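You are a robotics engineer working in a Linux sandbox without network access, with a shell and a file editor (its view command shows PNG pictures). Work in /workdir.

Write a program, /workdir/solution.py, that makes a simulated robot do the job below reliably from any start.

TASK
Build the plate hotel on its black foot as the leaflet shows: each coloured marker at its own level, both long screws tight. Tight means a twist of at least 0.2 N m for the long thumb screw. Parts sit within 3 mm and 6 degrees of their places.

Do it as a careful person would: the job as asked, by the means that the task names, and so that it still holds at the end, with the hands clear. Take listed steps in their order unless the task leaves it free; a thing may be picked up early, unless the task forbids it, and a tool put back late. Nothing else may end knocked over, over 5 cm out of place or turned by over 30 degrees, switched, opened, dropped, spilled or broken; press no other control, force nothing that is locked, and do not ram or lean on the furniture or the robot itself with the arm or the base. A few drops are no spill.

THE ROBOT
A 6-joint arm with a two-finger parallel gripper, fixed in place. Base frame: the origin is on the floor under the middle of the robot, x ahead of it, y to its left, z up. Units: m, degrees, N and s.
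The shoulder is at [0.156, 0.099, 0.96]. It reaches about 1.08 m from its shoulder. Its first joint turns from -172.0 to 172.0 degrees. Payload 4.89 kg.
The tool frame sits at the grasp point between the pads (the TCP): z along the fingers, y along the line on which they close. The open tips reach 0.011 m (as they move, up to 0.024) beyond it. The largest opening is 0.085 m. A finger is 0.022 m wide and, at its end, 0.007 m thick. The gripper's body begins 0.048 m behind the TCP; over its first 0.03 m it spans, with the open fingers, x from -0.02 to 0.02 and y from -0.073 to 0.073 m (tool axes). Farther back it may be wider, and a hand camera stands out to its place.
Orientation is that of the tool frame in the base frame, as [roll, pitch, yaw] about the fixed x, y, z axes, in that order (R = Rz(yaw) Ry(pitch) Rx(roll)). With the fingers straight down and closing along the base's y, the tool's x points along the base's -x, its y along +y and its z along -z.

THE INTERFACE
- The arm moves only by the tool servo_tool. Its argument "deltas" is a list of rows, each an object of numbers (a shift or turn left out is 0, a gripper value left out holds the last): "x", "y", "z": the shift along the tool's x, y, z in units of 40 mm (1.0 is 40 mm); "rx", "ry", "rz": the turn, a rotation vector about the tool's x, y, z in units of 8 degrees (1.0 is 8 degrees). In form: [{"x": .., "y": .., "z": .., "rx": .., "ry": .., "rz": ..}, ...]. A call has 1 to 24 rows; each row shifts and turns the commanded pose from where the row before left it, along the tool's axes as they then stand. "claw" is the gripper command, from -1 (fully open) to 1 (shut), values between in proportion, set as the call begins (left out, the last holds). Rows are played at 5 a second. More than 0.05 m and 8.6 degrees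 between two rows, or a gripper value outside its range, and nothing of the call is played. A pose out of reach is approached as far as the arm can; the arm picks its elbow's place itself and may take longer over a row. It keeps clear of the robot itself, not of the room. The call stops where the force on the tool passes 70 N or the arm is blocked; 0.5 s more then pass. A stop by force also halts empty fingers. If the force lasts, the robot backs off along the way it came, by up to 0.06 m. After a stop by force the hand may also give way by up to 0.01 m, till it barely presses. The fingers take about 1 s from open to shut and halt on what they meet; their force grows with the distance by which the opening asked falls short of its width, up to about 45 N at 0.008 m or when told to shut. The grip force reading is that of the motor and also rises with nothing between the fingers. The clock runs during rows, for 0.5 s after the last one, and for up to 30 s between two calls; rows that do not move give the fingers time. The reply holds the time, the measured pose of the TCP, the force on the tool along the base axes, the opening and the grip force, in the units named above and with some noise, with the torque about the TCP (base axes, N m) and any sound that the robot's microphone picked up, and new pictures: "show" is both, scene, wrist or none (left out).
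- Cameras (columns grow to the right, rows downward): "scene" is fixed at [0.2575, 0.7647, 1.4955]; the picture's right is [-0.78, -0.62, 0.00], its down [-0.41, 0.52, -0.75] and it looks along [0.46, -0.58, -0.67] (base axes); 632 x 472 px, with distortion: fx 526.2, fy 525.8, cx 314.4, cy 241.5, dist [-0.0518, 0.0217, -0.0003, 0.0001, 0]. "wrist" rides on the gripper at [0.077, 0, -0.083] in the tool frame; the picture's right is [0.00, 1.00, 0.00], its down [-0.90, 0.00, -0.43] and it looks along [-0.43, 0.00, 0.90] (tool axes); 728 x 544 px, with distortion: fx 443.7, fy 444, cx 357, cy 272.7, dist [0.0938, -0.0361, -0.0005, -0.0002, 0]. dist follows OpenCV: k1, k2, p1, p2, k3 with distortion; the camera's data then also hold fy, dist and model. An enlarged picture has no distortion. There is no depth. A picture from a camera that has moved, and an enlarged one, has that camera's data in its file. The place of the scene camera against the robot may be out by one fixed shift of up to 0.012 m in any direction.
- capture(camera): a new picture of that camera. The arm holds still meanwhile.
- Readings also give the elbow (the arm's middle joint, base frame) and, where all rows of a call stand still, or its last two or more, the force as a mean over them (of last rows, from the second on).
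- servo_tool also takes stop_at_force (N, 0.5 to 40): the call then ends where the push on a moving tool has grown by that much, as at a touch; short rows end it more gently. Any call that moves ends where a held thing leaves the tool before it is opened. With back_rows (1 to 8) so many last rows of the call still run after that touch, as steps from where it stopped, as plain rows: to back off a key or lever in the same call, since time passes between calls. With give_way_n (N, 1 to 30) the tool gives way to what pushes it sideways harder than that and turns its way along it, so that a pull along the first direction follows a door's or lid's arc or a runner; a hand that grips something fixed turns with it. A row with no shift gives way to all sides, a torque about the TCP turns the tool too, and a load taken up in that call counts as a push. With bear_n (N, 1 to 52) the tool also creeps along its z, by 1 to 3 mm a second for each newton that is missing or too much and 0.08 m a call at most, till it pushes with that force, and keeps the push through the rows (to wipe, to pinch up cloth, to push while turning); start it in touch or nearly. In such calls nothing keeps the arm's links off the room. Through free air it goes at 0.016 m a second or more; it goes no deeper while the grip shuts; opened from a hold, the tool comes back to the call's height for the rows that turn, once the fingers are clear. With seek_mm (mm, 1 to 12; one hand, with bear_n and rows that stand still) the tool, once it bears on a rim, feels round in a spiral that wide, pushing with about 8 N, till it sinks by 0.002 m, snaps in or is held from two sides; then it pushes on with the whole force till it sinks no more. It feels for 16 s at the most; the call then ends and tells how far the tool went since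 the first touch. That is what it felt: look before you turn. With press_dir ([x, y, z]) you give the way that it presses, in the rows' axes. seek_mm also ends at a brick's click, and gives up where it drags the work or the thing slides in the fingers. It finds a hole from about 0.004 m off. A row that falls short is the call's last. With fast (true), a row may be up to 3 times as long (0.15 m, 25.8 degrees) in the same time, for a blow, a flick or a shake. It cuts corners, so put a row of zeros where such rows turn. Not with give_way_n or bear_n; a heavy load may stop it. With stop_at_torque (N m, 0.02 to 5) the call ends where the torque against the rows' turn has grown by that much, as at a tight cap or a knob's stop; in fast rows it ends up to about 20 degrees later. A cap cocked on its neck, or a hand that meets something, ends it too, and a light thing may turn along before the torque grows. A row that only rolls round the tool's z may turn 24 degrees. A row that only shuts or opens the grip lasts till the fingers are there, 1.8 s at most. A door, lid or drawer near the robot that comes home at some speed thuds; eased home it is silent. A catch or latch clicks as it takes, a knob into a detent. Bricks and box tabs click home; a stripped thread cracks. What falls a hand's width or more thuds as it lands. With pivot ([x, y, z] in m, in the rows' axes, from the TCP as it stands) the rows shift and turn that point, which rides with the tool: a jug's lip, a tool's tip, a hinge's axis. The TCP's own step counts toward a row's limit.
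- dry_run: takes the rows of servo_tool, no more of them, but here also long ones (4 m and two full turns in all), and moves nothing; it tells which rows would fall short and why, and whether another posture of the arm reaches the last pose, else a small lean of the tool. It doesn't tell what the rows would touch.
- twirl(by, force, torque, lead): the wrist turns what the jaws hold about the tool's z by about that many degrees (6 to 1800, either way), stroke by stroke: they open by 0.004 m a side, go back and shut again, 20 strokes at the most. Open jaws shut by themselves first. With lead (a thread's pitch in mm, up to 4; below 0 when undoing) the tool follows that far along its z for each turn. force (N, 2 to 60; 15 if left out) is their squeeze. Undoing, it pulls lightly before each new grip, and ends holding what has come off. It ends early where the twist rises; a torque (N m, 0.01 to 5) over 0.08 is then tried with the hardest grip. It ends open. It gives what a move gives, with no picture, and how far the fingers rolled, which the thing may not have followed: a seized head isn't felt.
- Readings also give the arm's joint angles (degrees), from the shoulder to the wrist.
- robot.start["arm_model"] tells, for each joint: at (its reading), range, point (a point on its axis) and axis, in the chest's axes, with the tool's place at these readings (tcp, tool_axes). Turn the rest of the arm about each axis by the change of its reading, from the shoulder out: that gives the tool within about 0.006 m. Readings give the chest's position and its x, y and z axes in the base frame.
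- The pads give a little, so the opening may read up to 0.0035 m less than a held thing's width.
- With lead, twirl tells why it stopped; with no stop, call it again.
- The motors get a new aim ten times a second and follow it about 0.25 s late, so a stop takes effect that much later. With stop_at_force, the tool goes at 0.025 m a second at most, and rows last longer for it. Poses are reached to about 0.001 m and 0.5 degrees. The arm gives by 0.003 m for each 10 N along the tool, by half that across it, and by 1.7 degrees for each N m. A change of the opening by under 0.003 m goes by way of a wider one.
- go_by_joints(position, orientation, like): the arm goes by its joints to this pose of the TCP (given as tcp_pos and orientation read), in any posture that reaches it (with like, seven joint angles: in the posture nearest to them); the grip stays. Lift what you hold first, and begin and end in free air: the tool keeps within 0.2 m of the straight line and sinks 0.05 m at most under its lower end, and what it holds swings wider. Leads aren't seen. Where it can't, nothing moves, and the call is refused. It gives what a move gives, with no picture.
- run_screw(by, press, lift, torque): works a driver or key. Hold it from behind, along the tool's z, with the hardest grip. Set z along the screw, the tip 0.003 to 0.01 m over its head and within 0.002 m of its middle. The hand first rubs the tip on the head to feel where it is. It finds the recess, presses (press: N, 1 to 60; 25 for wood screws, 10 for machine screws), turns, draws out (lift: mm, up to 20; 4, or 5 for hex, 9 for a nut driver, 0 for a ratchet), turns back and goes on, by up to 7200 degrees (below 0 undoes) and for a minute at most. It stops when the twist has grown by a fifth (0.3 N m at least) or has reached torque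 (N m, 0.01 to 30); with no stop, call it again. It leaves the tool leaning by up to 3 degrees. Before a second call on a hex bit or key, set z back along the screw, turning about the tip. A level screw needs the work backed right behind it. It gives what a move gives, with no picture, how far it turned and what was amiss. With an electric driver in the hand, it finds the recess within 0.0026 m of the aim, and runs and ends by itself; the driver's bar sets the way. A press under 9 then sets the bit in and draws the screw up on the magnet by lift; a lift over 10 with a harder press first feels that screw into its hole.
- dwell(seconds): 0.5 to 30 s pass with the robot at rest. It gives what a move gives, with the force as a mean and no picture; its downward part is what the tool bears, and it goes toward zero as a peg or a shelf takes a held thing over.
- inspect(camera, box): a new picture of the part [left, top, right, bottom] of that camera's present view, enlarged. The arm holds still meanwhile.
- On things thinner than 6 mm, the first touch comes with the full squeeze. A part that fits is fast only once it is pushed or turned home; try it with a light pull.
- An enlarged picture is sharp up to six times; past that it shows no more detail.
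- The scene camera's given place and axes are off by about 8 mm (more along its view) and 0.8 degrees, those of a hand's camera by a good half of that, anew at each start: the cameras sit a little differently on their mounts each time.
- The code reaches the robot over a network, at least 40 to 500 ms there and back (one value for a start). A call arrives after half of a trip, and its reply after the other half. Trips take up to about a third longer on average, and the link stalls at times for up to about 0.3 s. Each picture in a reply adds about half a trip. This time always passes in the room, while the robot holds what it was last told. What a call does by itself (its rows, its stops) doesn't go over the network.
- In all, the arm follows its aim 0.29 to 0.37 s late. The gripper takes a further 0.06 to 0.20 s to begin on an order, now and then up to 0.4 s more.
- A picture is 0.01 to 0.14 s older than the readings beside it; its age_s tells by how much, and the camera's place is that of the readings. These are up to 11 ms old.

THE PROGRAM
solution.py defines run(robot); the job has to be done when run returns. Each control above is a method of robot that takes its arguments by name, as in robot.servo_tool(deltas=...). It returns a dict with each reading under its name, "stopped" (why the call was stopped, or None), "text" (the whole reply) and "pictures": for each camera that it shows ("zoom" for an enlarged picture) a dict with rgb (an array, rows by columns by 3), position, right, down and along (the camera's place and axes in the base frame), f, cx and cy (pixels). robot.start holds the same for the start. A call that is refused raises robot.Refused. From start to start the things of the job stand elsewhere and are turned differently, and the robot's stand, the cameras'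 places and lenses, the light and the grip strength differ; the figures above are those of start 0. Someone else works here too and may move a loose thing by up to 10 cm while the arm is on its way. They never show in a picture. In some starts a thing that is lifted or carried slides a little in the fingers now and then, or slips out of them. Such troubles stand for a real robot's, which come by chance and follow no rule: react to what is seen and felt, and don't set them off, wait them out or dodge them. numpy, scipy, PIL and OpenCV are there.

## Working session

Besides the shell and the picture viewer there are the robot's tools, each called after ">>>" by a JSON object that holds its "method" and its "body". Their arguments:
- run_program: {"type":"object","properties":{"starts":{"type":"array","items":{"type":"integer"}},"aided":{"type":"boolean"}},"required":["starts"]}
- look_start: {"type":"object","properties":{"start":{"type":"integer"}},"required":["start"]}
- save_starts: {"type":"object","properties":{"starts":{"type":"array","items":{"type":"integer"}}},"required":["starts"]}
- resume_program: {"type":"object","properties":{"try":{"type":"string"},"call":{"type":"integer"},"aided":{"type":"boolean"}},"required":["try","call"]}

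Start 0 reads:
t: 0.0
tcp_pos: [0.4143, -0.1565, 1.1236]
orientation: [-180.0, 0.0, -180.0]
ft_force: [-0.2, 0.8, 0.6]
wrist_torque: [0.01, 0.02, 0.02]
opening: 0.0853
finger_force: 0.1
joint angles: [-44.1, -17.6, 0.0, 107.6, 90.0, 90.0, -44.1]
elbow: [-0.0257, 0.0972, 1.3653]
chest position: [-0.0001, -0.0, 0.96]
chest axes: [[1.0, 0.0, 0.0], [0.0, 1.0, 0.0], [0.0, 0.0, 1.0]]
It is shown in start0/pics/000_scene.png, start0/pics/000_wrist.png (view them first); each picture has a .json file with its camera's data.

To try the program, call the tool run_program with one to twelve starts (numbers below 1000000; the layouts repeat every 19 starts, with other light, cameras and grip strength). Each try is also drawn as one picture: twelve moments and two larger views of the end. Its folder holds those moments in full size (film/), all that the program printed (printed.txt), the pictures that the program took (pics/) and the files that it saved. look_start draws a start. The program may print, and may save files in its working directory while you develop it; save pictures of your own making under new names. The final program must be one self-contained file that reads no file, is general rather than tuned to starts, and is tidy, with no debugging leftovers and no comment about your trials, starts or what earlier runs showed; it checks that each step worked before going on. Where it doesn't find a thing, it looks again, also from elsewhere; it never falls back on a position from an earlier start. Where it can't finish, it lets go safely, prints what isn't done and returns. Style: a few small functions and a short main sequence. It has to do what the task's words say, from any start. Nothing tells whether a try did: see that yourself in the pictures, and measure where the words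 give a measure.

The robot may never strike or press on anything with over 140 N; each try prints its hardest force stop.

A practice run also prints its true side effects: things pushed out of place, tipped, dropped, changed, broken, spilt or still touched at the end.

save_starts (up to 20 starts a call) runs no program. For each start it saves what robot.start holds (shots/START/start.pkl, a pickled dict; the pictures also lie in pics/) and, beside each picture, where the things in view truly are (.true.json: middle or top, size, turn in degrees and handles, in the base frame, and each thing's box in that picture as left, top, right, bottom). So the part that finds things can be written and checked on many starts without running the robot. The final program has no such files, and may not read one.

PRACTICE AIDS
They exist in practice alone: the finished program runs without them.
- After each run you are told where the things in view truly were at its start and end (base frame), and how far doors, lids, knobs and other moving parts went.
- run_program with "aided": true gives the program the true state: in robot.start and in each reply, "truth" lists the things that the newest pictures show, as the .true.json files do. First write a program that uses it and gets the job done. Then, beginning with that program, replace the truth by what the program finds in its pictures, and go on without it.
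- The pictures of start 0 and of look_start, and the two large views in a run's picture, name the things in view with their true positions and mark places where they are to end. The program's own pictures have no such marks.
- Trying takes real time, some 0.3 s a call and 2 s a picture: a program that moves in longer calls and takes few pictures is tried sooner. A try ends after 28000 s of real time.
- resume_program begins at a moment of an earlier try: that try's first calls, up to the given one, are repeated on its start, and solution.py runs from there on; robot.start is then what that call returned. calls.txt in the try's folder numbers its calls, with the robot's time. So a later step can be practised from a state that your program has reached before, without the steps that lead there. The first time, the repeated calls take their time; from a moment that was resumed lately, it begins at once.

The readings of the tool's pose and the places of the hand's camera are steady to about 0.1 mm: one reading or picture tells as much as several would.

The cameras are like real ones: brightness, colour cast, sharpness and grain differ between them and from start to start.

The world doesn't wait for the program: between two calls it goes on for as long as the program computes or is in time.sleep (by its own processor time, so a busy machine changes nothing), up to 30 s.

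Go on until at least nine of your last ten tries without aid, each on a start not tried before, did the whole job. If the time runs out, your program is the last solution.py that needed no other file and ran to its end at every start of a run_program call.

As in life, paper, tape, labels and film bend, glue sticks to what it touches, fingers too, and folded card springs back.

```bash
cd /workdir; ls -laR . | head -50; cat start0/pics/*.json; nproc; free -g
```

```text
.:
total 16
drwxr-xr-x  4 agent agent 4096 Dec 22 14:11 .
drwxr-xr-x 22 root  root  4096 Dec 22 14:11 ..
drwxr-xr-x  2 agent agent 4096 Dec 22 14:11 pics
drwxr-xr-x  3 agent agent 4096 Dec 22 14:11 start0

./pics:
total 8
drwxr-xr-x 2 agent agent 4096 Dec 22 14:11 .
drwxr-xr-x 4 agent agent 4096 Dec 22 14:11 ..

./start0:
total 12
drwxr-xr-x 3 agent agent 4096 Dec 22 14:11 .
drwxr-xr-x 4 agent agent 4096 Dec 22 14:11 ..
drwxr-xr-x 2 agent agent 4096 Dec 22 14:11 pics

./start0/pics:
total 884
drwxr-xr-x 2 agent agent   4096 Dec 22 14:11 .
drwxr-xr-x 3 agent agent   4096 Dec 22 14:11 ..
-rw-r--r-- 1 agent agent    277 Jan  1  1970 000_scene.json
-rw-r--r-- 1 agent agent 432749 Jan  1  1970 000_scene.png
-rw-r--r-- 1 agent agent    278 Jan  1  1970 000_wrist.json
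-rw-r--r-- 1 agent agent 453469 Jan  1  1970 000_wrist.png
{"position": [0.2575, 0.7647, 1.4955], "right": [-0.7839, -0.6209, 0.0], "down": [-0.4135, 0.522, -0.7461], "along": [0.4633, -0.5848, -0.6659], "f": 526.2, "cx": 314.4, "cy": 241.5, "fy": 525.8, "dist": [-0.0518, 0.0217, -0.0003, 0.0001, 0], "model": "radial", "age_s": 0.074}{"position": [0.3381, -0.1565, 1.2072], "right": [0.0007, 1.0, -0.0003], "down": [0.9028, -0.0005, 0.4301], "along": [0.4301, -0.0005, -0.9028], "f": 443.7, "cx": 357.0, "cy": 272.7, "fy": 444.0, "dist": [0.0938, -0.0361, -0.0005, -0.0002, 0], "model": "radial", "age_s": 0.028}2
               total        used        free      shared  buff/cache   available
Mem:               3           0           3           0           0           3
Swap:              0           0           0
```

View /workdir/start0/pics/000_scene.png

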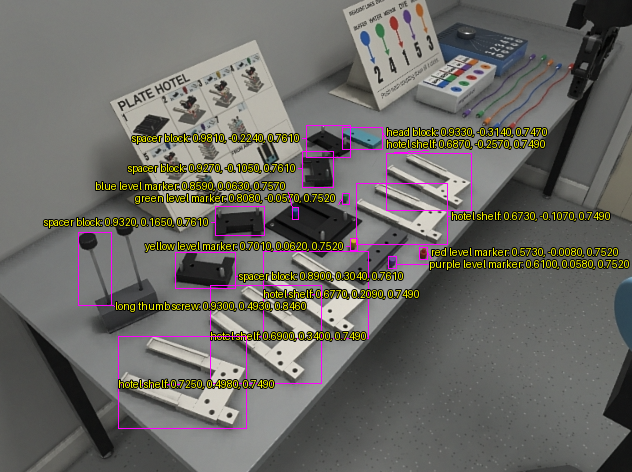

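View /workdir/start0/pics/000_wrist.png

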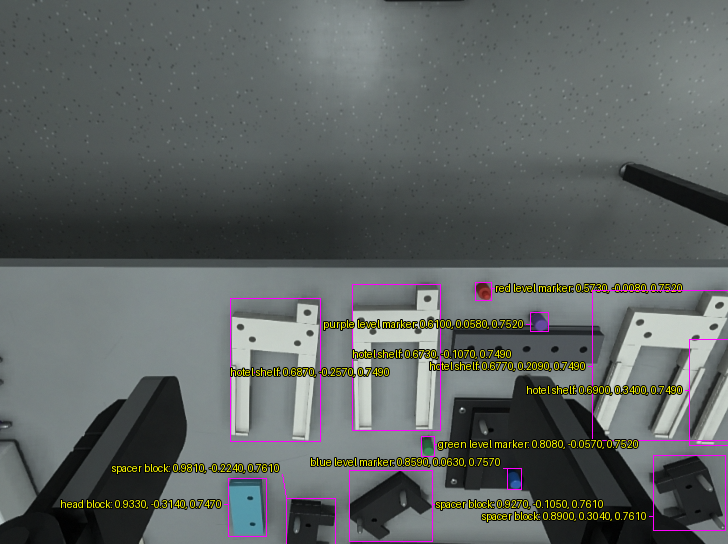

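>>> {"method": "save_starts", "body": {"starts": [0,1,2,3,4,5,6,7,8,9,10,11,12,13,14,15,16,17,18]}}

```text
shots/0: start.pkl, pics/000_scene.true.json, pics/000_wrist.true.json
shots/1: start.pkl, pics/000_scene.true.json, pics/000_wrist.true.json
shots/2: start.pkl, pics/000_scene.true.json, pics/000_wrist.true.json
shots/3: start.pkl, pics/000_scene.true.json, pics/000_wrist.true.json
shots/4: start.pkl, pics/000_scene.true.json, pics/000_wrist.true.json
shots/5: start.pkl, pics/000_scene.true.json, pics/000_wrist.true.json
shots/6: start.pkl, pics/000_scene.true.json, pics/000_wrist.true.json
shots/7: start.pkl, pics/000_scene.true.json, pics/000_wrist.true.json
shots/8: start.pkl, pics/000_scene.true.json, pics/000_wrist.true.json
shots/9: start.pkl, pics/000_scene.true.json, pics/000_wrist.true.json
shots/10: start.pkl, pics/000_scene.true.json, pics/000_wrist.true.json
shots/11: start.pkl, pics/000_scene.true.json, pics/000_wrist.true.json
shots/12: start.pkl, pics/000_scene.true.json, pics/000_wrist.true.json
shots/13: start.pkl, pics/000_scene.true.json, pics/000_wrist.true.json
shots/14: start.pkl, pics/000_scene.true.json, pics/000_wrist.true.json
shots/15: start.pkl, pics/000_scene.true.json, pics/000_wrist.true.json
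shots/16: start.pkl, pics/000_scene.true.json, pics/000_wrist.true.json
shots/17: start.pkl, pics/000_scene.true.json, pics/000_wrist.true.json
shots/18: start.pkl, pics/000_scene.true.json, pics/000_wrist.true.json
```

```bash
cd /workdir; ls -R shots | head -30; cat shots/0/pics/*scene*.true.json; python3 -c "
import pickle
d=pickle.load(open('shots/0/start.pkl','rb'))
for k,v in d.items():
    if k=='pictures':
        for c,p in v.items(): print(c,{a:(b if a!='rgb' else b.shape) for a,b in p.items()})
    else: print(k,v)
"; python3 -c "import cv2,scipy,numpy,sys;print(cv2.__version__,scipy.__version__,numpy.__version__,sys.version)"; pip list 2>/dev/null
```

```text
shots:
0
1
10
11
12
13
14
15
16
17
18
2
3
4
5
6
7
8
9

shots/0:
pics
start.pkl

shots/0/pics:
000_scene.json
000_scene.png
000_scene.true.json
000_wrist.json
{"time_s": 0.0, "things": [{"name": "red level marker", "centre": [0.573, -0.008, 0.752], "size": [0.015, 0.015, 0.025], "yaw": -19.0, "tilt": 180, "foot_top_z": [0.74, 0.765], "box": [419, 247, 427, 259]}, {"name": "hotel shelf", "centre": [0.677, 0.209, 0.749], "size": [0.102, 0.205, 0.018], "yaw": -94.0, "tilt": 0, "foot_top_z": [0.74, 0.758], "box": [263, 251, 368, 338]}, {"name": "spacer block", "centre": [0.932, 0.165, 0.761], "size": [0.102, 0.066, 0.043], "yaw": 45.0, "tilt": 0, "foot_top_z": [0.74, 0.783], "box": [215, 206, 264, 235]}, {"name": "yellow level marker", "centre": [0.701, 0.062, 0.752], "size": [0.015, 0.015, 0.025], "yaw": -20.0, "tilt": 0, "foot_top_z": [0.74, 0.765], "box": [350, 238, 357, 250]}, {"name": "hotel shelf", "centre": [0.673, -0.107, 0.749], "size": [0.102, 0.205, 0.018], "yaw": -89.0, "tilt": 0, "foot_top_z": [0.74, 0.758], "box": [356, 183, 447, 244]}, {"name": "spacer block", "centre": [0.927, -0.105, 0.761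], "size": [0.102, 0.066, 0.043], "yaw": -47.0, "tilt": 0, "foot_top_z": [0.74, 0.783], "box": [302, 151, 333, 187]}, {"name": "green level marker", "centre": [0.808, -0.057, 0.752], "size": [0.015, 0.015, 0.025], "yaw": 114.0, "tilt": 0, "foot_top_z": [0.74, 0.765], "box": [342, 193, 349, 204]}, {"name": "hotel shelf", "centre": [0.69, 0.34, 0.749], "size": [0.102, 0.205, 0.018], "yaw": -92.0, "tilt": 0, "foot_top_z": [0.74, 0.758], "box": [210, 285, 321, 383]}, {"name": "spacer block", "centre": [0.89, 0.304, 0.761], "size": [0.102, 0.066, 0.043], "yaw": -152.0, "tilt": 0, "foot_top_z": [0.74, 0.783], "box": [175, 252, 235, 288]}, {"name": "blue level marker", "centre": [0.859, 0.063, 0.757], "size": [0.015, 0.015, 0.025], "yaw": -141.0, "tilt": 0, "foot_top_z": [0.745, 0.77], "box": [292, 207, 298, 219]}, {"name": "hotel shelf", "centre": [0.687, -0.257, 0.749], "size": [0.102, 0.205, 0.018], "yaw": -96.0, "tilt": 0, "foot_top_z": [0.74, 0.758], "box": [386, 153, 471, 210]}, {"name": "spacer block", "centre": [0.981, -0.224, 0.761], "size": [0.102, 0.066, 0.043], "yaw": -7.0, "tilt": 0, "foot_top_z": [0.74, 0.783], "box": [306, 125, 350, 157]}, {"name": "purple level marker", "centre": [0.61, 0.058, 0.752], "size": [0.015, 0.015, 0.025], "yaw": 147.0, "tilt": 0, "foot_top_z": [0.74, 0.765], "box": [388, 256, 396, 268]}, {"name": "hotel shelf", "centre": [0.725, 0.498, 0.749], "size": [0.102, 0.205, 0.018], "yaw": -73.0, "tilt": 0, "foot_top_z": [0.74, 0.758], "box": [118, 336, 246, 428]}, {"name": "head block", "centre": [0.933, -0.314, 0.747], "size": [0.102, 0.044, 0.014], "yaw": -1.0, "tilt": 0, "foot_top_z": [0.74, 0.754], "box": [342, 127, 382, 149]}, {"name": "long thumb screw", "centre": [0.93, 0.493, 0.846], "size": [0.027, 0.027, 0.201], "yaw": -107.0, "tilt":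 1, "foot_top_z": [0.745, 0.946], "box": [78, 232, 111, 305]}]}stopped None
text t: 0.0
tcp_pos: [0.4143, -0.1565, 1.1236]
orientation: [-180.0, 0.0, -180.0]
ft_force: [-0.2, 0.8, 0.6]
wrist_torque: [0.01, 0.02, 0.02]
opening: 0.0853
finger_force: 0.1
joint angles: [-44.1, -17.6, 0.0, 107.6, 90.0, 90.0, -44.1]
elbow: [-0.0257, 0.0972, 1.3653]
chest position: [-0.0001, -0.0, 0.96]
chest axes: [[1.0, 0.0, 0.0], [0.0, 1.0, 0.0], [0.0, 0.0, 1.0]]
t 0.0
tcp_pos [0.4143, -0.1565, 1.1236]
orientation [-180.0, 0.0, -180.0]
ft_force [-0.2, 0.8, 0.6]
wrist_torque [0.01, 0.02, 0.02]
opening 0.0853
finger_force 0.1
joint angles [-44.1, -17.6, 0.0, 107.6, 90.0, 90.0, -44.1]
elbow [-0.0257, 0.0972, 1.3653]
chest position [-0.0001, -0.0, 0.96]
chest axes [[1.0, 0.0, 0.0], [0.0, 1.0, 0.0], [0.0, 0.0, 1.0]]
scene {'position': array([0.2575, 0.7647, 1.4955]), 'right': array([-0.7839, -0.6209,  0.    ]), 'down': array([-0.4135,  0.522 , -0.7461]), 'along': array([ 0.4633, -0.5848, -0.6659]), 'f': 526.2, 'cx': 314.4, 'cy': 241.5, 'fy': 525.8, 'dist': array([-0.0518,  0.0217, -0.0003,  0.0001,  0.    ]), 'model': 'radial', 'age_s': 0.074, 'rgb': (472, 632, 3)}
wrist {'position': array([ 0.3381, -0.1565,  1.2072]), 'right': array([ 7.e-04,  1.e+00, -3.e-04]), 'down': array([ 9.028e-01, -5.000e-04,  4.301e-01]), 'along': array([ 4.301e-01, -5.000e-04, -9.028e-01]), 'f': 443.7, 'cx': 357.0, 'cy': 272.7, 'fy': 444.0, 'dist': array([ 0.0938, -0.0361, -0.0005, -0.0002,  0.    ]), 'model': 'radial', 'age_s': 0.028, 'rgb': (544, 728, 3)}
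arm_model {'at': [-44.06, -17.63, 0.0, 107.56, 89.95, 90.03, -44.07], 'range': [[-170.0, 170.0], [-95.0, 112.0], [0.0, 0.0], [2.0, 164.0], [-66.0, 273.0], [-170.0, 170.0], [-175.0, 175.0]], 'point': [[0.06, 0.0, 0.0], [0.156, 0.0992, 0.0], [0.156, 0.0992, 0.0], [-0.0276, 0.0945, 0.405], [0.2541, -0.178, 0.4055], [0.3424, -0.0868, 0.4055], [0.4142, -0.1564, 0.3056]], 'axis': [[0.0, 0.0, 1.0], [0.6954, 0.7186, 0.0], [0.0, 0.0, 0.0], [0.6954, 0.7186, 0.0], [-0.6954, -0.7186, 0.0], [-0.7186, 0.6954, -0.0004], [-0.0001, -0.0007, -1.0]], 'slides': [False, False, False, False, False, False, False], 'tcp': [0.4142, -0.1565, 0.1635], 'tool_axes': [[-1.0, -0.0002, 0.0001], [-0.0002, 1.0, -0.0007], [-0.0001, -0.0007, -1.0]]}
4.12.0 1.16.1 2.3.5 3.13.15 (main, Aug  5 2026, 12:25:43) [GCC 15.3.0]
```

```bash
cd /workdir; mkdir -p v; python3 -c "
import pickle,cv2,numpy as np
for cam in ['scene','wrist']:
  for g in range(0,20,4):
    ims=[]
    for s in range(g,g+4):
        d=pickle.load(open(f'shots/{min(s,18)}/start.pkl','rb'))
        im=d['pictures'][cam]['rgb'][:,:,::-1].copy()
        im=cv2.resize(im,(800,600),interpolation=cv2.INTER_CUBIC)
        cv2.putText(im,str(s),(10,30),0,1,(0,255,255),2)
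        ims.append(im)
    cv2.imwrite(f'v/{cam}{g}.png',np.vstack([np.hstack(ims[:2]),np.hstack(ims[2:])]))
for s in range(19):
    d=pickle.load(open(f'shots/{s}/start.pkl','rb'))
    print(s,d['tcp_pos'],d['orientation'],d['chest position'],d['joint angles'],d['pictures']['scene']['position'],d['pictures']['scene']['rgb'].shape,d['pictures']['wrist']['rgb'].shape,d['pictures']['wrist']['f'],d['pictures']['wrist']['position']-d['tcp_pos'], d['pictures']['wrist']['along'])
"
```

```text
0 [0.4143, -0.1565, 1.1236] [-180.0, 0.0, -180.0] [-0.0001, -0.0, 0.96] [-44.1, -17.6, 0.0, 107.6, 90.0, 90.0, -44.1] [0.2575 0.7647 1.4955] (472, 632, 3) (544, 728, 3) 443.7 [-0.0762  0.      0.0836] [ 4.301e-01 -5.000e-04 -9.028e-01]
1 [0.6022, -0.1879, 1.0708] [-180.0, 0.0, 180.0] [-0.0, 0.0001, 0.96] [-32.6, 9.7, 0.0, 90.0, 99.7, 90.0, -32.6] [0.438  0.7997 1.3987] (472, 632, 3) (544, 728, 3) 443.7 [-0.0772  0.0006  0.0835] [ 0.431  -0.0012 -0.9023]
2 [0.3423, -0.2773, 1.104] [-180.0, 0.0, -180.0] [-0.0001, 0.0001, 0.96] [-64.2, -16.3, 0.0, 109.5, 93.3, 90.0, -64.3] [0.2929 0.6143 1.5461] (472, 632, 3) (544, 728, 3) 443.7 [-0.0775  0.0003  0.0836] [ 4.290e-01 -6.000e-04 -9.033e-01]
3 [0.5276, -0.2084, 1.1622] [-180.0, 0.0, -180.0] [-0.0001, -0.0001, 0.9601] [-39.2, 0.4, 0.0, 86.8, 87.2, 90.0, -39.2] [0.3105 0.5336 1.6665] (472, 632, 3) (544, 728, 3) 443.7 [-0.0771  0.0005  0.084 ] [ 4.305e-01  1.000e-04 -9.026e-01]
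4 [0.5511, 0.1021, 1.0675] [180.0, 0.0, -180.0] [0.0001, 0.0, 0.9599] [-3.7, -0.2, 0.0, 101.3, 101.1, 90.0, -3.7] [ 0.1665 -1.0297  1.8283] (472, 632, 3) (544, 728, 3) 443.7 [-0.0767  0.0005  0.0836] [ 4.315e-01 -6.000e-04 -9.022e-01]
5 [0.4299, -0.2527, 1.1076] [-180.0, 0.0, -180.0] [0.0, 0.0001, 0.9598] [-51.7, -8.6, 0.0, 103.1, 94.5, 90.0, -51.7] [0.4537 0.6245 1.6745] (472, 632, 3) (544, 728, 3) 443.7 [-0.0773  0.0002  0.0835] [ 4.314e-01  7.000e-04 -9.022e-01]
6 [0.4416, 0.3181, 1.1702] [180.0, 0.0, -180.0] [0.0001, 0.0, 0.9601] [24.2, -1.7, 0.0, 87.7, 86.0, 90.0, 24.2] [ 0.0357 -0.7586  1.5343] (472, 632, 3) (544, 728, 3) 443.7 [-0.0777 -0.0002  0.0836] [ 4.310e-01 -3.000e-04 -9.023e-01]
7 [0.5983, -0.1459, 1.0948] [-180.0, 0.0, 180.0] [0.0, -0.0001, 0.96] [-29.1, 7.0, 0.0, 89.5, 96.6, 90.0, -29.1] [-0.0107 -0.6305  1.519 ] (472, 632, 3) (544, 728, 3) 443.7 [-7.61e-02  1.00e-04  8.38e-02] [ 0.431  -0.002  -0.9023]
8 [0.4981, 0.2604, 1.0899] [180.0, 0.1, 180.0] [-0.0001, -0.0001, 0.96] [15.5, 0.4, 0.0, 97.4, 97.9, 90.0, 15.5] [ 0.1685 -1.0228  1.7925] (472, 632, 3) (544, 728, 3) 443.7 [-0.077   0.0003  0.0835] [ 4.322e-01  2.000e-04 -9.018e-01]
9 [0.4208, 0.3704, 1.1461] [180.0, 0.0, -180.0] [0.0002, 0.0, 0.96] [30.7, 1.0, 0.0, 88.6, 89.5, 90.0, 30.7] [ 0.1146 -0.9377  1.7286] (472, 632, 3) (544, 728, 3) 443.7 [-0.0766 -0.0005  0.0837] [ 4.320e-01  2.000e-04 -9.019e-01]
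10 [0.5657, -0.0273, 1.1239] [180.0, 0.0, 180.0] [-0.0002, -0.0001, 0.96] [-18.4, -0.4, 0.0, 93.2, 92.8, 90.0, -18.4] [0.1756 0.5215 1.6352] (472, 632, 3) (544, 728, 3) 443.7 [-0.0776  0.0006  0.0836] [ 4.316e-01  1.000e-04 -9.020e-01]
11 [0.635, 0.0459, 1.1375] [-180.0, 0.0, 180.0] [-0.0002, 0.0001, 0.96] [-8.9, 9.4, 0.0, 80.6, 90.0, 90.0, -8.9] [ 0.1296 -0.8288  1.4692] (472, 632, 3) (544, 728, 3) 443.7 [-0.0765  0.0006  0.0835] [ 0.4317  0.0012 -0.902 ]
12 [0.4269, 0.452, 1.1373] [180.0, 0.0, 180.0] [-0.0001, 0.0001, 0.9601] [37.6, 10.1, 0.0, 79.8, 89.9, 90.0, 37.6] [ 0.1934 -0.7453  1.469 ] (472, 632, 3) (544, 728, 3) 443.7 [-0.0766 -0.0006  0.0836] [ 0.4304  0.0011 -0.9026]
13 [0.5605, 0.0069, 1.116] [180.0, 0.0, -180.0] [0.0, 0.0, 0.96] [-14.7, -1.2, 0.0, 95.1, 93.9, 90.0, -14.7] [0.2406 0.6234 1.4944] (472, 632, 3) (544, 728, 3) 443.7 [-0.0771  0.0007  0.0836] [ 0.4304  0.0021 -0.9026]
14 [0.5565, -0.0684, 1.1051] [180.0, 0.0, 180.0] [-0.0001, 0.0001, 0.96] [-23.3, -1.0, 0.0, 96.5, 95.6, 90.0, -23.3] [0.3747 0.663  1.6358] (472, 632, 3) (544, 728, 3) 443.7 [-0.0766 -0.0002  0.0834] [ 4.302e-01 -8.000e-04 -9.027e-01]
15 [0.499, -0.2548, 1.1528] [-180.0, 0.0, 180.0] [-0.0, 0.0001, 0.9601] [-45.4, -0.3, 0.0, 88.9, 88.6, 90.0, -45.4] [0.1787 0.3759 1.6538] (472, 632, 3) (544, 728, 3) 443.7 [-0.077   0.0002  0.0837] [ 4.296e-01  4.000e-04 -9.030e-01]
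16 [0.3719, -0.263, 1.0767] [-180.0, 0.0, -180.0] [-0.0, -0.0, 0.96] [-59.3, -14.1, 0.0, 111.9, 97.9, 90.0, -59.3] [0.0603 1.0111 1.6565] (472, 632, 3) (544, 728, 3) 443.7 [-0.0766 -0.0003  0.0837] [ 0.4308  0.0015 -0.9025]
17 [0.4466, 0.2479, 1.1366] [-180.0, 0.1, -180.0] [0.0002, 0.0001, 0.96] [15.7, -7.2, 0.0, 97.7, 90.6, 90.0, 15.7] [ 0.1196 -0.7389  1.4478] (472, 632, 3) (544, 728, 3) 443.7 [-0.0768  0.0007  0.0833] [ 4.320e-01  8.000e-04 -9.019e-01]
18 [0.3606, 0.3329, 1.0922] [-180.0, 0.0, 180.0] [0.0001, -0.0002, 0.9602] [30.5, -8.3, 0.0, 105.1, 96.8, 90.0, 30.5] [ 0.1651 -0.5497  1.665 ] (472, 632, 3) (544, 728, 3) 443.7 [-7.74e-02 -1.00e-04  8.33e-02] [ 0.431  -0.0019 -0.9024]
```

View /workdir/v/scene0.png

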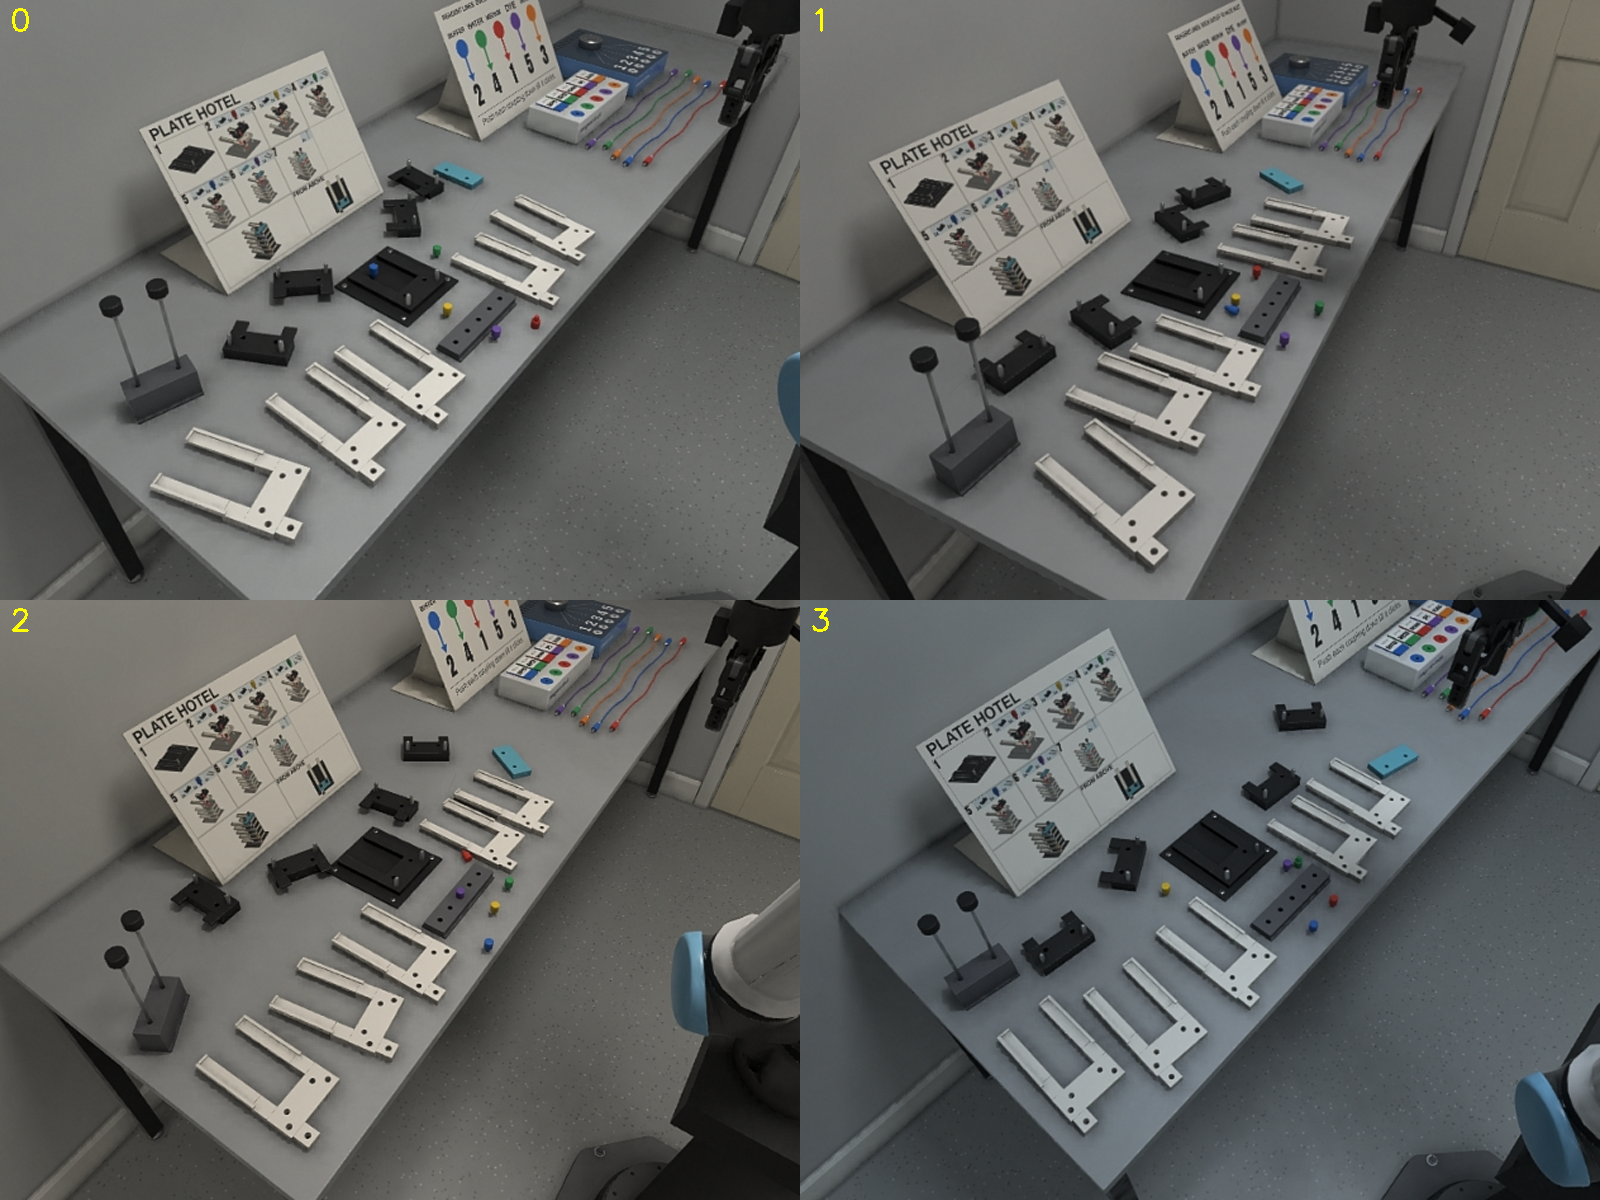

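View /workdir/v/scene4.png

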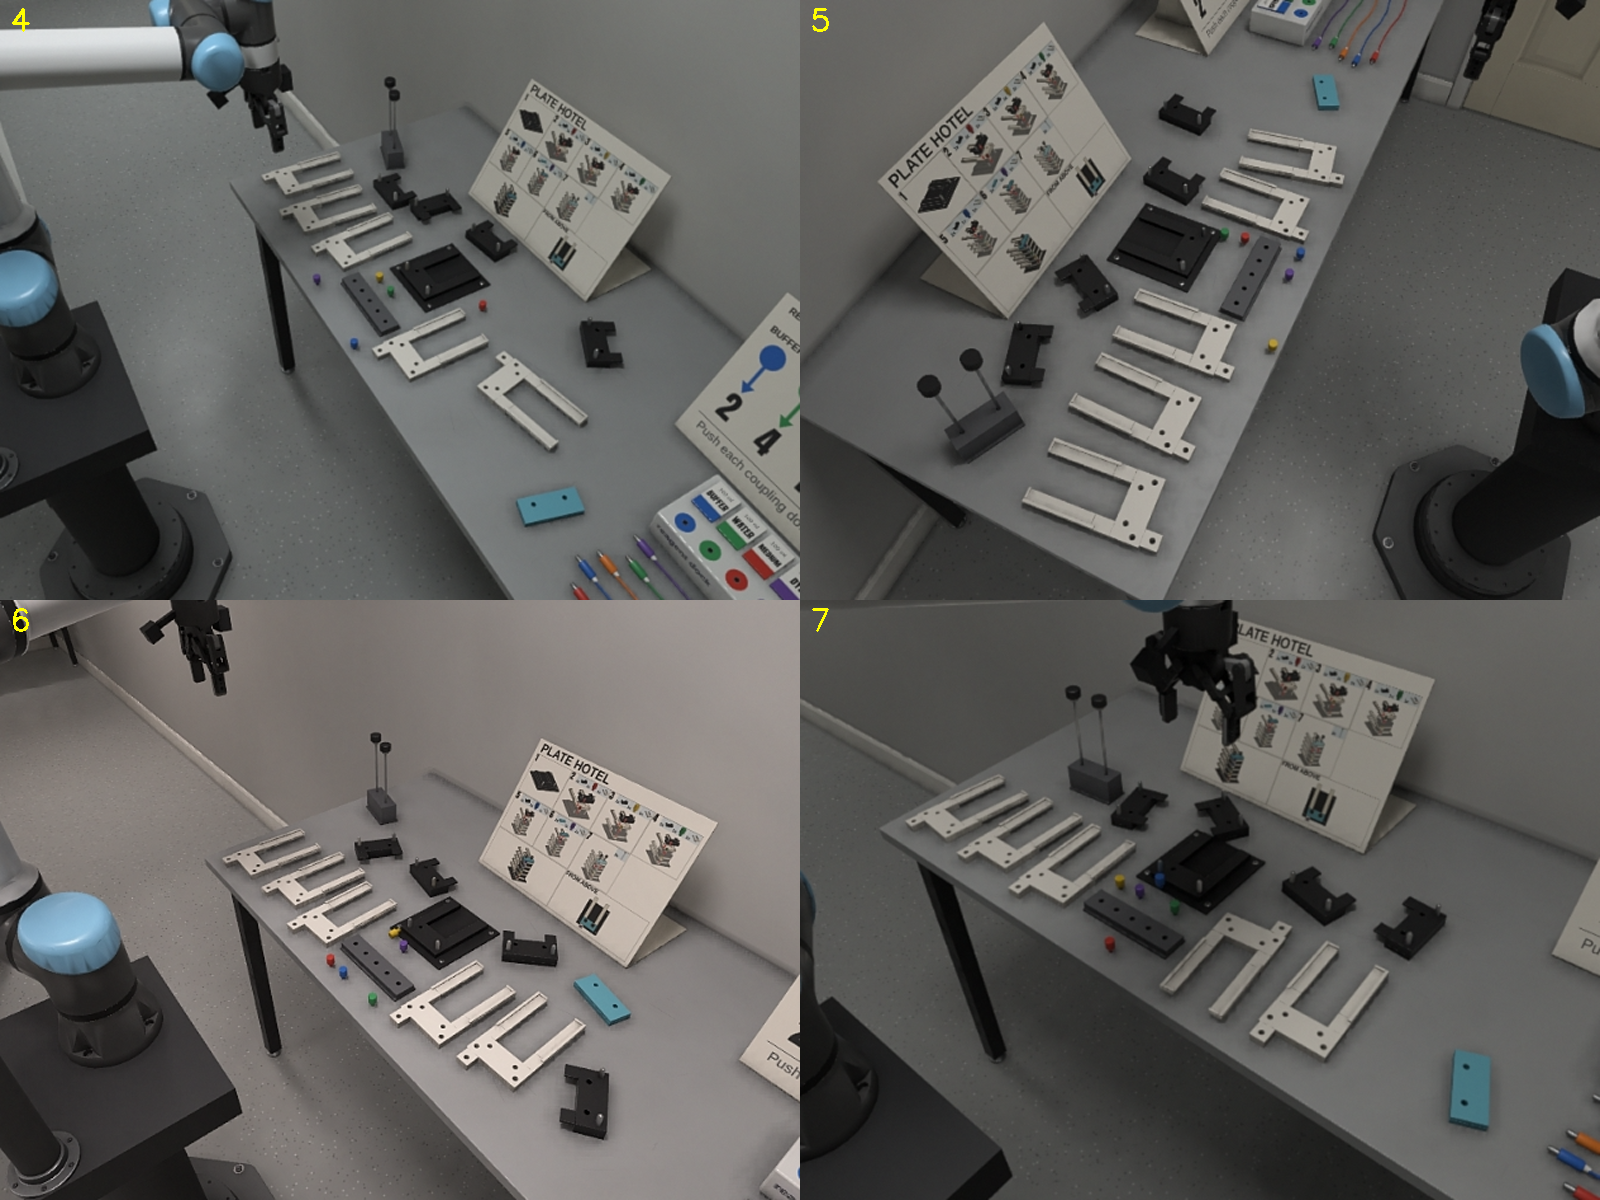

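```bash
cd /workdir; python3 -c "
import json
for s in range(19):
    th={}
    for c in ['scene','wrist']:
        for t in json.load(open(f'shots/{s}/pics/000_{c}.true.json'))['things']:
            th[(t['name'],tuple(t['centre']))]=t
    print('---',s)
    line=''
    for k in sorted(th):
        t=th[k]; line+=f\"{t['name'].split()[0][:4]} {t['centre'][0]:.3f},{t['centre'][1]:.3f},{t['foot_top_z'][0]:.3f} y{t['yaw']:.0f} t{t['tilt']}; \"
    print(line)
"
```

```text
--- 0
blue 0.859,0.063,0.745 y-141 t0; gree 0.808,-0.057,0.740 y114 t0; head 0.933,-0.314,0.740 y-1 t0; hote 0.673,-0.107,0.740 y-89 t0; hote 0.677,0.209,0.740 y-94 t0; hote 0.687,-0.257,0.740 y-96 t0; hote 0.690,0.340,0.740 y-92 t0; hote 0.725,0.498,0.740 y-73 t0; long 0.930,0.493,0.745 y-107 t1; purp 0.610,0.058,0.740 y147 t0; red 0.573,-0.008,0.740 y-19 t180; spac 0.890,0.304,0.740 y-152 t0; spac 0.927,-0.105,0.740 y-47 t0; spac 0.932,0.165,0.740 y45 t0; spac 0.981,-0.224,0.740 y-7 t0; yell 0.701,0.062,0.740 y-20 t0; 
--- 1
blue 0.756,0.035,0.738 y-96 t90; gree 0.625,-0.026,0.740 y107 t0; head 0.848,-0.449,0.740 y-29 t0; hote 0.730,0.421,0.740 y-105 t0; hote 0.736,-0.294,0.740 y-88 t0; hote 0.745,0.160,0.740 y-90 t0; hote 0.751,-0.164,0.740 y-87 t0; hote 0.776,0.278,0.740 y-90 t0; long 0.920,0.493,0.745 y-96 t1; purp 0.648,0.075,0.740 y-136 t0; red 0.756,-0.074,0.740 y-115 t0; spac 0.921,0.160,0.740 y162 t0; spac 0.957,-0.171,0.740 y150 t0; spac 0.975,-0.305,0.740 y-116 t0; spac 0.990,0.301,0.740 y-99 t0; yell 0.756,0.020,0.740 y96 t0; 
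--- 2
blue 0.512,0.015,0.740 y-19 t0; gree 0.550,-0.128,0.740 y-120 t0; head 0.721,-0.469,0.740 y-35 t0; hote 0.626,0.104,0.740 y-90 t0; hote 0.636,0.240,0.740 y-81 t0; hote 0.645,0.389,0.740 y-90 t0; hote 0.658,-0.338,0.740 y-91 t0; hote 0.663,-0.215,0.740 y-93 t0; long 0.832,0.435,0.745 y-58 t1; purp 0.606,-0.051,0.746 y-90 t0; red 0.653,-0.154,0.739 y59 t90; spac 0.851,-0.184,0.740 y6 t0; spac 0.881,0.055,0.740 y63 t0; spac 0.900,-0.399,0.740 y-146 t0; spac 0.964,0.212,0.740 y-1 t0; yell 0.543,-0.062,0.740 y-1 t0; 
--- 3
blue 0.585,-0.026,0.740 y70 t0; gree 0.690,-0.125,0.740 y-138 t180; head 0.706,-0.471,0.740 y77 t0; hote 0.672,0.109,0.740 y-91 t0; hote 0.673,0.277,0.740 y-95 t0; hote 0.686,-0.208,0.740 y-88 t0; hote 0.695,-0.342,0.740 y-90 t0; hote 0.719,0.408,0.740 y-92 t0; long 0.926,0.433,0.745 y-98 t1; purp 0.699,-0.102,0.740 y-128 t0; red 0.591,-0.092,0.740 y-136 t0; spac 0.849,-0.246,0.740 y-94 t0; spac 0.886,0.277,0.740 y-96 t0; spac 0.926,0.088,0.740 y-56 t0; spac 0.934,-0.458,0.740 y-133 t0; yell 0.826,0.080,0.740 y-177 t0; 
--- 4
blue 0.567,-0.186,0.740 y-73 t0; gree 0.699,-0.097,0.740 y81 t0; head 0.686,-0.646,0.740 y-17 t0; hote 0.695,-0.260,0.740 y-90 t0; hote 0.704,0.208,0.740 y-94 t0; hote 0.719,0.069,0.740 y-87 t0; hote 0.720,0.354,0.740 y-93 t0; hote 0.781,-0.453,0.740 y-169 t0; long 0.954,0.354,0.745 y-110 t1; purp 0.582,0.010,0.740 y96 t0; red 0.841,-0.226,0.740 y30 t0; spac 0.875,0.193,0.740 y-92 t0; spac 0.925,0.088,0.740 y176 t0; spac 0.974,-0.068,0.740 y-84 t0; spac 0.985,-0.422,0.740 y-122 t0; yell 0.698,-0.050,0.740 y-7 t0; 
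--- 5
blue 0.588,-0.079,0.740 y-89 t0; gree 0.728,-0.062,0.740 y-106 t0; head 0.695,-0.523,0.740 y-63 t0; hote 0.684,-0.303,0.740 y-80 t0; hote 0.689,0.445,0.740 y-85 t0; hote 0.695,-0.160,0.740 y-90 t0; hote 0.703,0.298,0.740 y-90 t0; hote 0.705,0.157,0.740 y-87 t0; long 0.908,0.462,0.745 y-116 t1; purp 0.589,-0.027,0.740 y-142 t0; red 0.690,-0.068,0.740 y-58 t0; spac 0.872,-0.143,0.740 y171 t0; spac 0.898,0.143,0.740 y-28 t0; spac 0.912,0.299,0.740 y113 t0; spac 0.932,-0.324,0.740 y174 t0; yell 0.562,0.116,0.740 y-16 t0; 
--- 6
blue 0.437,-0.082,0.740 y-167 t0; gree 0.440,-0.167,0.740 y-153 t0; head 0.760,-0.410,0.740 y-105 t0; hote 0.523,0.340,0.740 y-93 t0; hote 0.529,0.058,0.740 y-87 t0; hote 0.545,-0.260,0.740 y-90 t0; hote 0.545,0.192,0.740 y-90 t0; hote 0.578,-0.389,0.740 y-88 t0; long 0.848,0.369,0.745 y-105 t1; purp 0.566,-0.095,0.740 y-114 t0; red 0.436,-0.042,0.740 y124 t0; spac 0.571,-0.522,0.740 y35 t0; spac 0.724,0.197,0.740 y154 t0; spac 0.754,-0.244,0.740 y-47 t0; spac 0.758,0.042,0.740 y-103 t0; yell 0.582,-0.049,0.738 y-92 t96; 
--- 7
blue 0.638,-0.028,0.745 y-18 t0; gree 0.608,-0.085,0.740 y18 t0; head 0.587,-0.579,0.740 y21 t0; hote 0.579,-0.213,0.740 y95 t0; hote 0.579,0.395,0.740 y-97 t0; hote 0.583,0.117,0.740 y-88 t0; hote 0.585,0.252,0.740 y-91 t0; hote 0.588,-0.362,0.740 y-89 t0; long 0.776,0.285,0.745 y-86 t1; purp 0.603,-0.016,0.740 y69 t0; red 0.488,-0.061,0.740 y-162 t0; spac 0.773,-0.243,0.740 y-105 t0; spac 0.774,0.139,0.740 y-166 t0; spac 0.796,-0.390,0.740 y-5 t0; spac 0.840,0.003,0.740 y59 t0; yell 0.599,0.024,0.740 y-44 t0; 
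--- 8
blue 0.510,-0.151,0.740 y80 t0; gree 0.655,-0.175,0.740 y164 t0; head 0.666,-0.587,0.740 y-128 t0; hote 0.637,-0.415,0.740 y-101 t0; hote 0.641,0.199,0.740 y-89 t0; hote 0.645,0.060,0.740 y-90 t0; hote 0.648,-0.255,0.740 y-91 t0; hote 0.668,0.357,0.740 y-98 t0; long 0.893,0.378,0.745 y-106 t1; purp 0.649,-0.106,0.740 y121 t0; red 0.553,-0.069,0.740 y47 t0; spac 0.816,0.072,0.740 y-66 t0; spac 0.830,-0.293,0.740 y93 t0; spac 0.832,-0.459,0.740 y-65 t0; spac 0.997,0.166,0.740 y-6 t0; yell 0.515,0.092,0.740 y114 t0; 
--- 9
blue 0.704,0.107,0.738 y89 t94; gree 0.750,-0.011,0.745 y-33 t0; head 0.614,-0.437,0.740 y62 t0; hote 0.662,-0.282,0.740 y-87 t0; hote 0.687,0.217,0.740 y-89 t0; hote 0.701,0.347,0.740 y-88 t0; hote 0.743,-0.128,0.740 y-96 t0; hote 0.756,0.505,0.740 y-90 t0; long 0.956,0.508,0.745 y-90 t1; purp 0.735,0.040,0.735 y159 t38; red 0.713,0.023,0.738 y-89 t90; spac 0.862,0.359,0.740 y-81 t0; spac 0.870,-0.265,0.740 y-175 t0; spac 0.888,0.205,0.740 y56 t0; spac 0.917,-0.048,0.740 y68 t0; yell 0.580,0.112,0.740 y2 t0; 
--- 10
blue 0.433,-0.135,0.740 y123 t0; gree 0.555,-0.137,0.740 y-146 t0; head 0.654,-0.432,0.740 y149 t0; hote 0.513,-0.440,0.740 y-169 t0; hote 0.534,-0.222,0.740 y-92 t0; hote 0.534,0.370,0.740 y85 t0; hote 0.545,0.242,0.740 y-90 t0; hote 0.553,0.112,0.740 y-90 t0; long 0.847,0.357,0.745 y-122 t1; purp 0.573,-0.043,0.740 y26 t0; red 0.440,-0.091,0.740 y-73 t0; spac 0.735,0.191,0.740 y-43 t0; spac 0.740,-0.254,0.740 y-170 t0; spac 0.783,-0.439,0.740 y167 t0; spac 0.807,0.007,0.740 y-11 t0; yell 0.558,-0.003,0.740 y65 t0; 
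--- 11
blue 0.630,-0.067,0.738 y83 t96; gree 0.605,-0.164,0.740 y-24 t0; head 0.705,-0.591,0.740 y-18 t0; hote 0.575,0.198,0.740 y-93 t0; hote 0.582,0.070,0.740 y-88 t0; hote 0.589,-0.263,0.740 y-87 t0; hote 0.614,0.337,0.740 y-97 t0; hote 0.637,-0.428,0.740 y-71 t0; long 0.796,0.380,0.745 y-117 t1; purp 0.503,-0.165,0.740 y-100 t0; red 0.498,-0.031,0.740 y-60 t0; spac 0.772,0.065,0.740 y-47 t0; spac 0.778,-0.262,0.740 y49 t0; spac 0.837,0.201,0.740 y-54 t0; spac 0.868,-0.452,0.740 y-85 t0; yell 0.605,-0.029,0.740 y-42 t0; 
--- 12
blue 0.606,-0.048,0.740 y79 t0; gree 0.485,-0.120,0.740 y120 t0; head 0.635,-0.512,0.740 y8 t0; hote 0.586,-0.343,0.740 y-80 t0; hote 0.588,0.229,0.740 y-89 t0; hote 0.591,-0.206,0.740 y-90 t0; hote 0.595,0.110,0.740 y-90 t0; hote 0.635,0.401,0.740 y-75 t0; long 0.790,0.400,0.745 y-88 t1; purp 0.616,0.031,0.740 y121 t0; red 0.597,-0.108,0.740 y130 t0; spac 0.767,0.215,0.740 y-84 t0; spac 0.771,-0.364,0.740 y-14 t0; spac 0.803,-0.167,0.740 y2 t0; spac 0.833,0.085,0.740 y73 t0; yell 0.679,0.031,0.740 y176 t0; 
--- 13
blue 0.629,0.031,0.740 y-48 t0; gree 0.754,-0.131,0.740 y42 t0; head 0.675,-0.520,0.740 y61 t0; hote 0.745,-0.210,0.740 y-90 t0; hote 0.745,0.110,0.740 y-90 t0; hote 0.748,0.242,0.740 y-87 t0; hote 0.762,0.413,0.740 y-86 t0; hote 0.767,-0.360,0.740 y-81 t0; long 0.940,0.401,0.745 y-75 t1; purp 0.608,-0.026,0.740 y78 t0; red 0.646,-0.044,0.740 y3 t0; spac 0.780,-0.506,0.740 y-97 t0; spac 0.907,0.215,0.740 y-93 t0; spac 0.960,-0.248,0.740 y178 t0; spac 1.003,0.167,0.740 y-84 t0; yell 0.668,0.018,0.740 y-115 t0; 
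--- 14
blue 0.428,0.010,0.740 y142 t0; gree 0.453,-0.072,0.740 y-171 t0; head 0.557,-0.430,0.740 y164 t0; hote 0.530,-0.295,0.740 y100 t0; hote 0.536,0.290,0.740 y-89 t0; hote 0.538,-0.153,0.740 y-90 t0; hote 0.546,0.162,0.740 y-87 t0; hote 0.548,0.452,0.740 y-81 t0; long 0.825,0.443,0.745 y-88 t1; purp 0.419,-0.028,0.740 y10 t0; red 0.554,-0.038,0.740 y-56 t0; spac 0.715,0.298,0.740 y-78 t0; spac 0.742,-0.355,0.740 y-158 t0; spac 0.742,-0.222,0.740 y180 t0; spac 0.783,0.126,0.740 y54 t0; yell 0.556,0.044,0.740 y-139 t0; 
--- 15
blue 0.577,-0.140,0.740 y33 t0; gree 0.600,-0.223,0.740 y-175 t0; head 0.688,-0.710,0.740 y-10 t0; hote 0.670,0.146,0.740 y-90 t0; hote 0.673,-0.457,0.740 y-85 t0; hote 0.676,0.299,0.740 y-106 t0; hote 0.695,-0.310,0.740 y-90 t0; hote 0.706,0.017,0.740 y-92 t0; long 0.865,0.326,0.745 y-101 t1; purp 0.703,-0.143,0.740 y116 t0; red 0.585,-0.191,0.740 y-85 t0; spac 0.772,-0.601,0.740 y-2 t0; spac 0.889,-0.013,0.740 y-65 t0; spac 0.923,-0.311,0.740 y-58 t0; spac 0.956,0.147,0.740 y-67 t0; yell 0.580,-0.071,0.740 y171 t0; 
--- 16
blue 0.553,0.055,0.740 y53 t0; gree 0.417,-0.235,0.740 y35 t0; head 0.473,-0.469,0.740 y-117 t0; hote 0.545,-0.160,0.740 y-90 t0; hote 0.546,0.165,0.740 y-95 t0; hote 0.551,0.300,0.740 y-90 t0; hote 0.557,0.460,0.740 y-91 t0; hote 0.576,-0.319,0.740 y-97 t0; long 0.711,0.379,0.745 y-98 t1; purp 0.431,0.015,0.740 y-50 t0; red 0.430,-0.074,0.740 y-67 t0; spac 0.666,-0.450,0.740 y-90 t0; spac 0.760,-0.147,0.740 y-106 t0; spac 0.782,0.168,0.740 y40 t0; spac 0.836,0.317,0.740 y-69 t0; yell 0.441,0.052,0.740 y-32 t0; 
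--- 17
blue 0.511,-0.061,0.740 y-75 t0; gree 0.629,-0.053,0.740 y41 t0; head 0.636,-0.433,0.740 y142 t0; hote 0.598,0.295,0.740 y-94 t0; hote 0.599,-0.300,0.740 y-90 t0; hote 0.606,0.160,0.740 y-86 t0; hote 0.628,-0.164,0.740 y-96 t0; hote 0.646,0.451,0.740 y-84 t0; long 0.881,0.446,0.745 y-103 t1; purp 0.604,-0.001,0.740 y-165 t0; red 0.589,0.022,0.737 y-123 t90; spac 0.769,-0.461,0.740 y-51 t0; spac 0.795,0.296,0.740 y-4 t0; spac 0.797,0.162,0.740 y105 t0; spac 0.806,-0.199,0.740 y123 t0; yell 0.631,0.039,0.737 y-107 t96; 
--- 18
blue 0.586,-0.036,0.740 y-75 t0; gree 0.686,-0.015,0.740 y-158 t0; head 0.763,-0.490,0.740 y84 t0; hote 0.680,0.167,0.740 y-88 t0; hote 0.695,-0.292,0.740 y-90 t0; hote 0.697,0.296,0.740 y-91 t0; hote 0.748,-0.165,0.740 y-85 t0; hote 0.823,0.443,0.740 y-82 t0; long 0.986,0.457,0.745 y-82 t1; purp 0.573,0.044,0.740 y90 t0; red 0.577,-0.110,0.740 y-124 t0; spac 0.872,-0.371,0.740 y-1 t0; spac 0.888,0.298,0.740 y-77 t0; spac 0.922,0.154,0.740 y110 t0; spac 0.944,-0.183,0.740 y-75 t0; yell 0.577,0.084,0.740 y-117 t0; 
```

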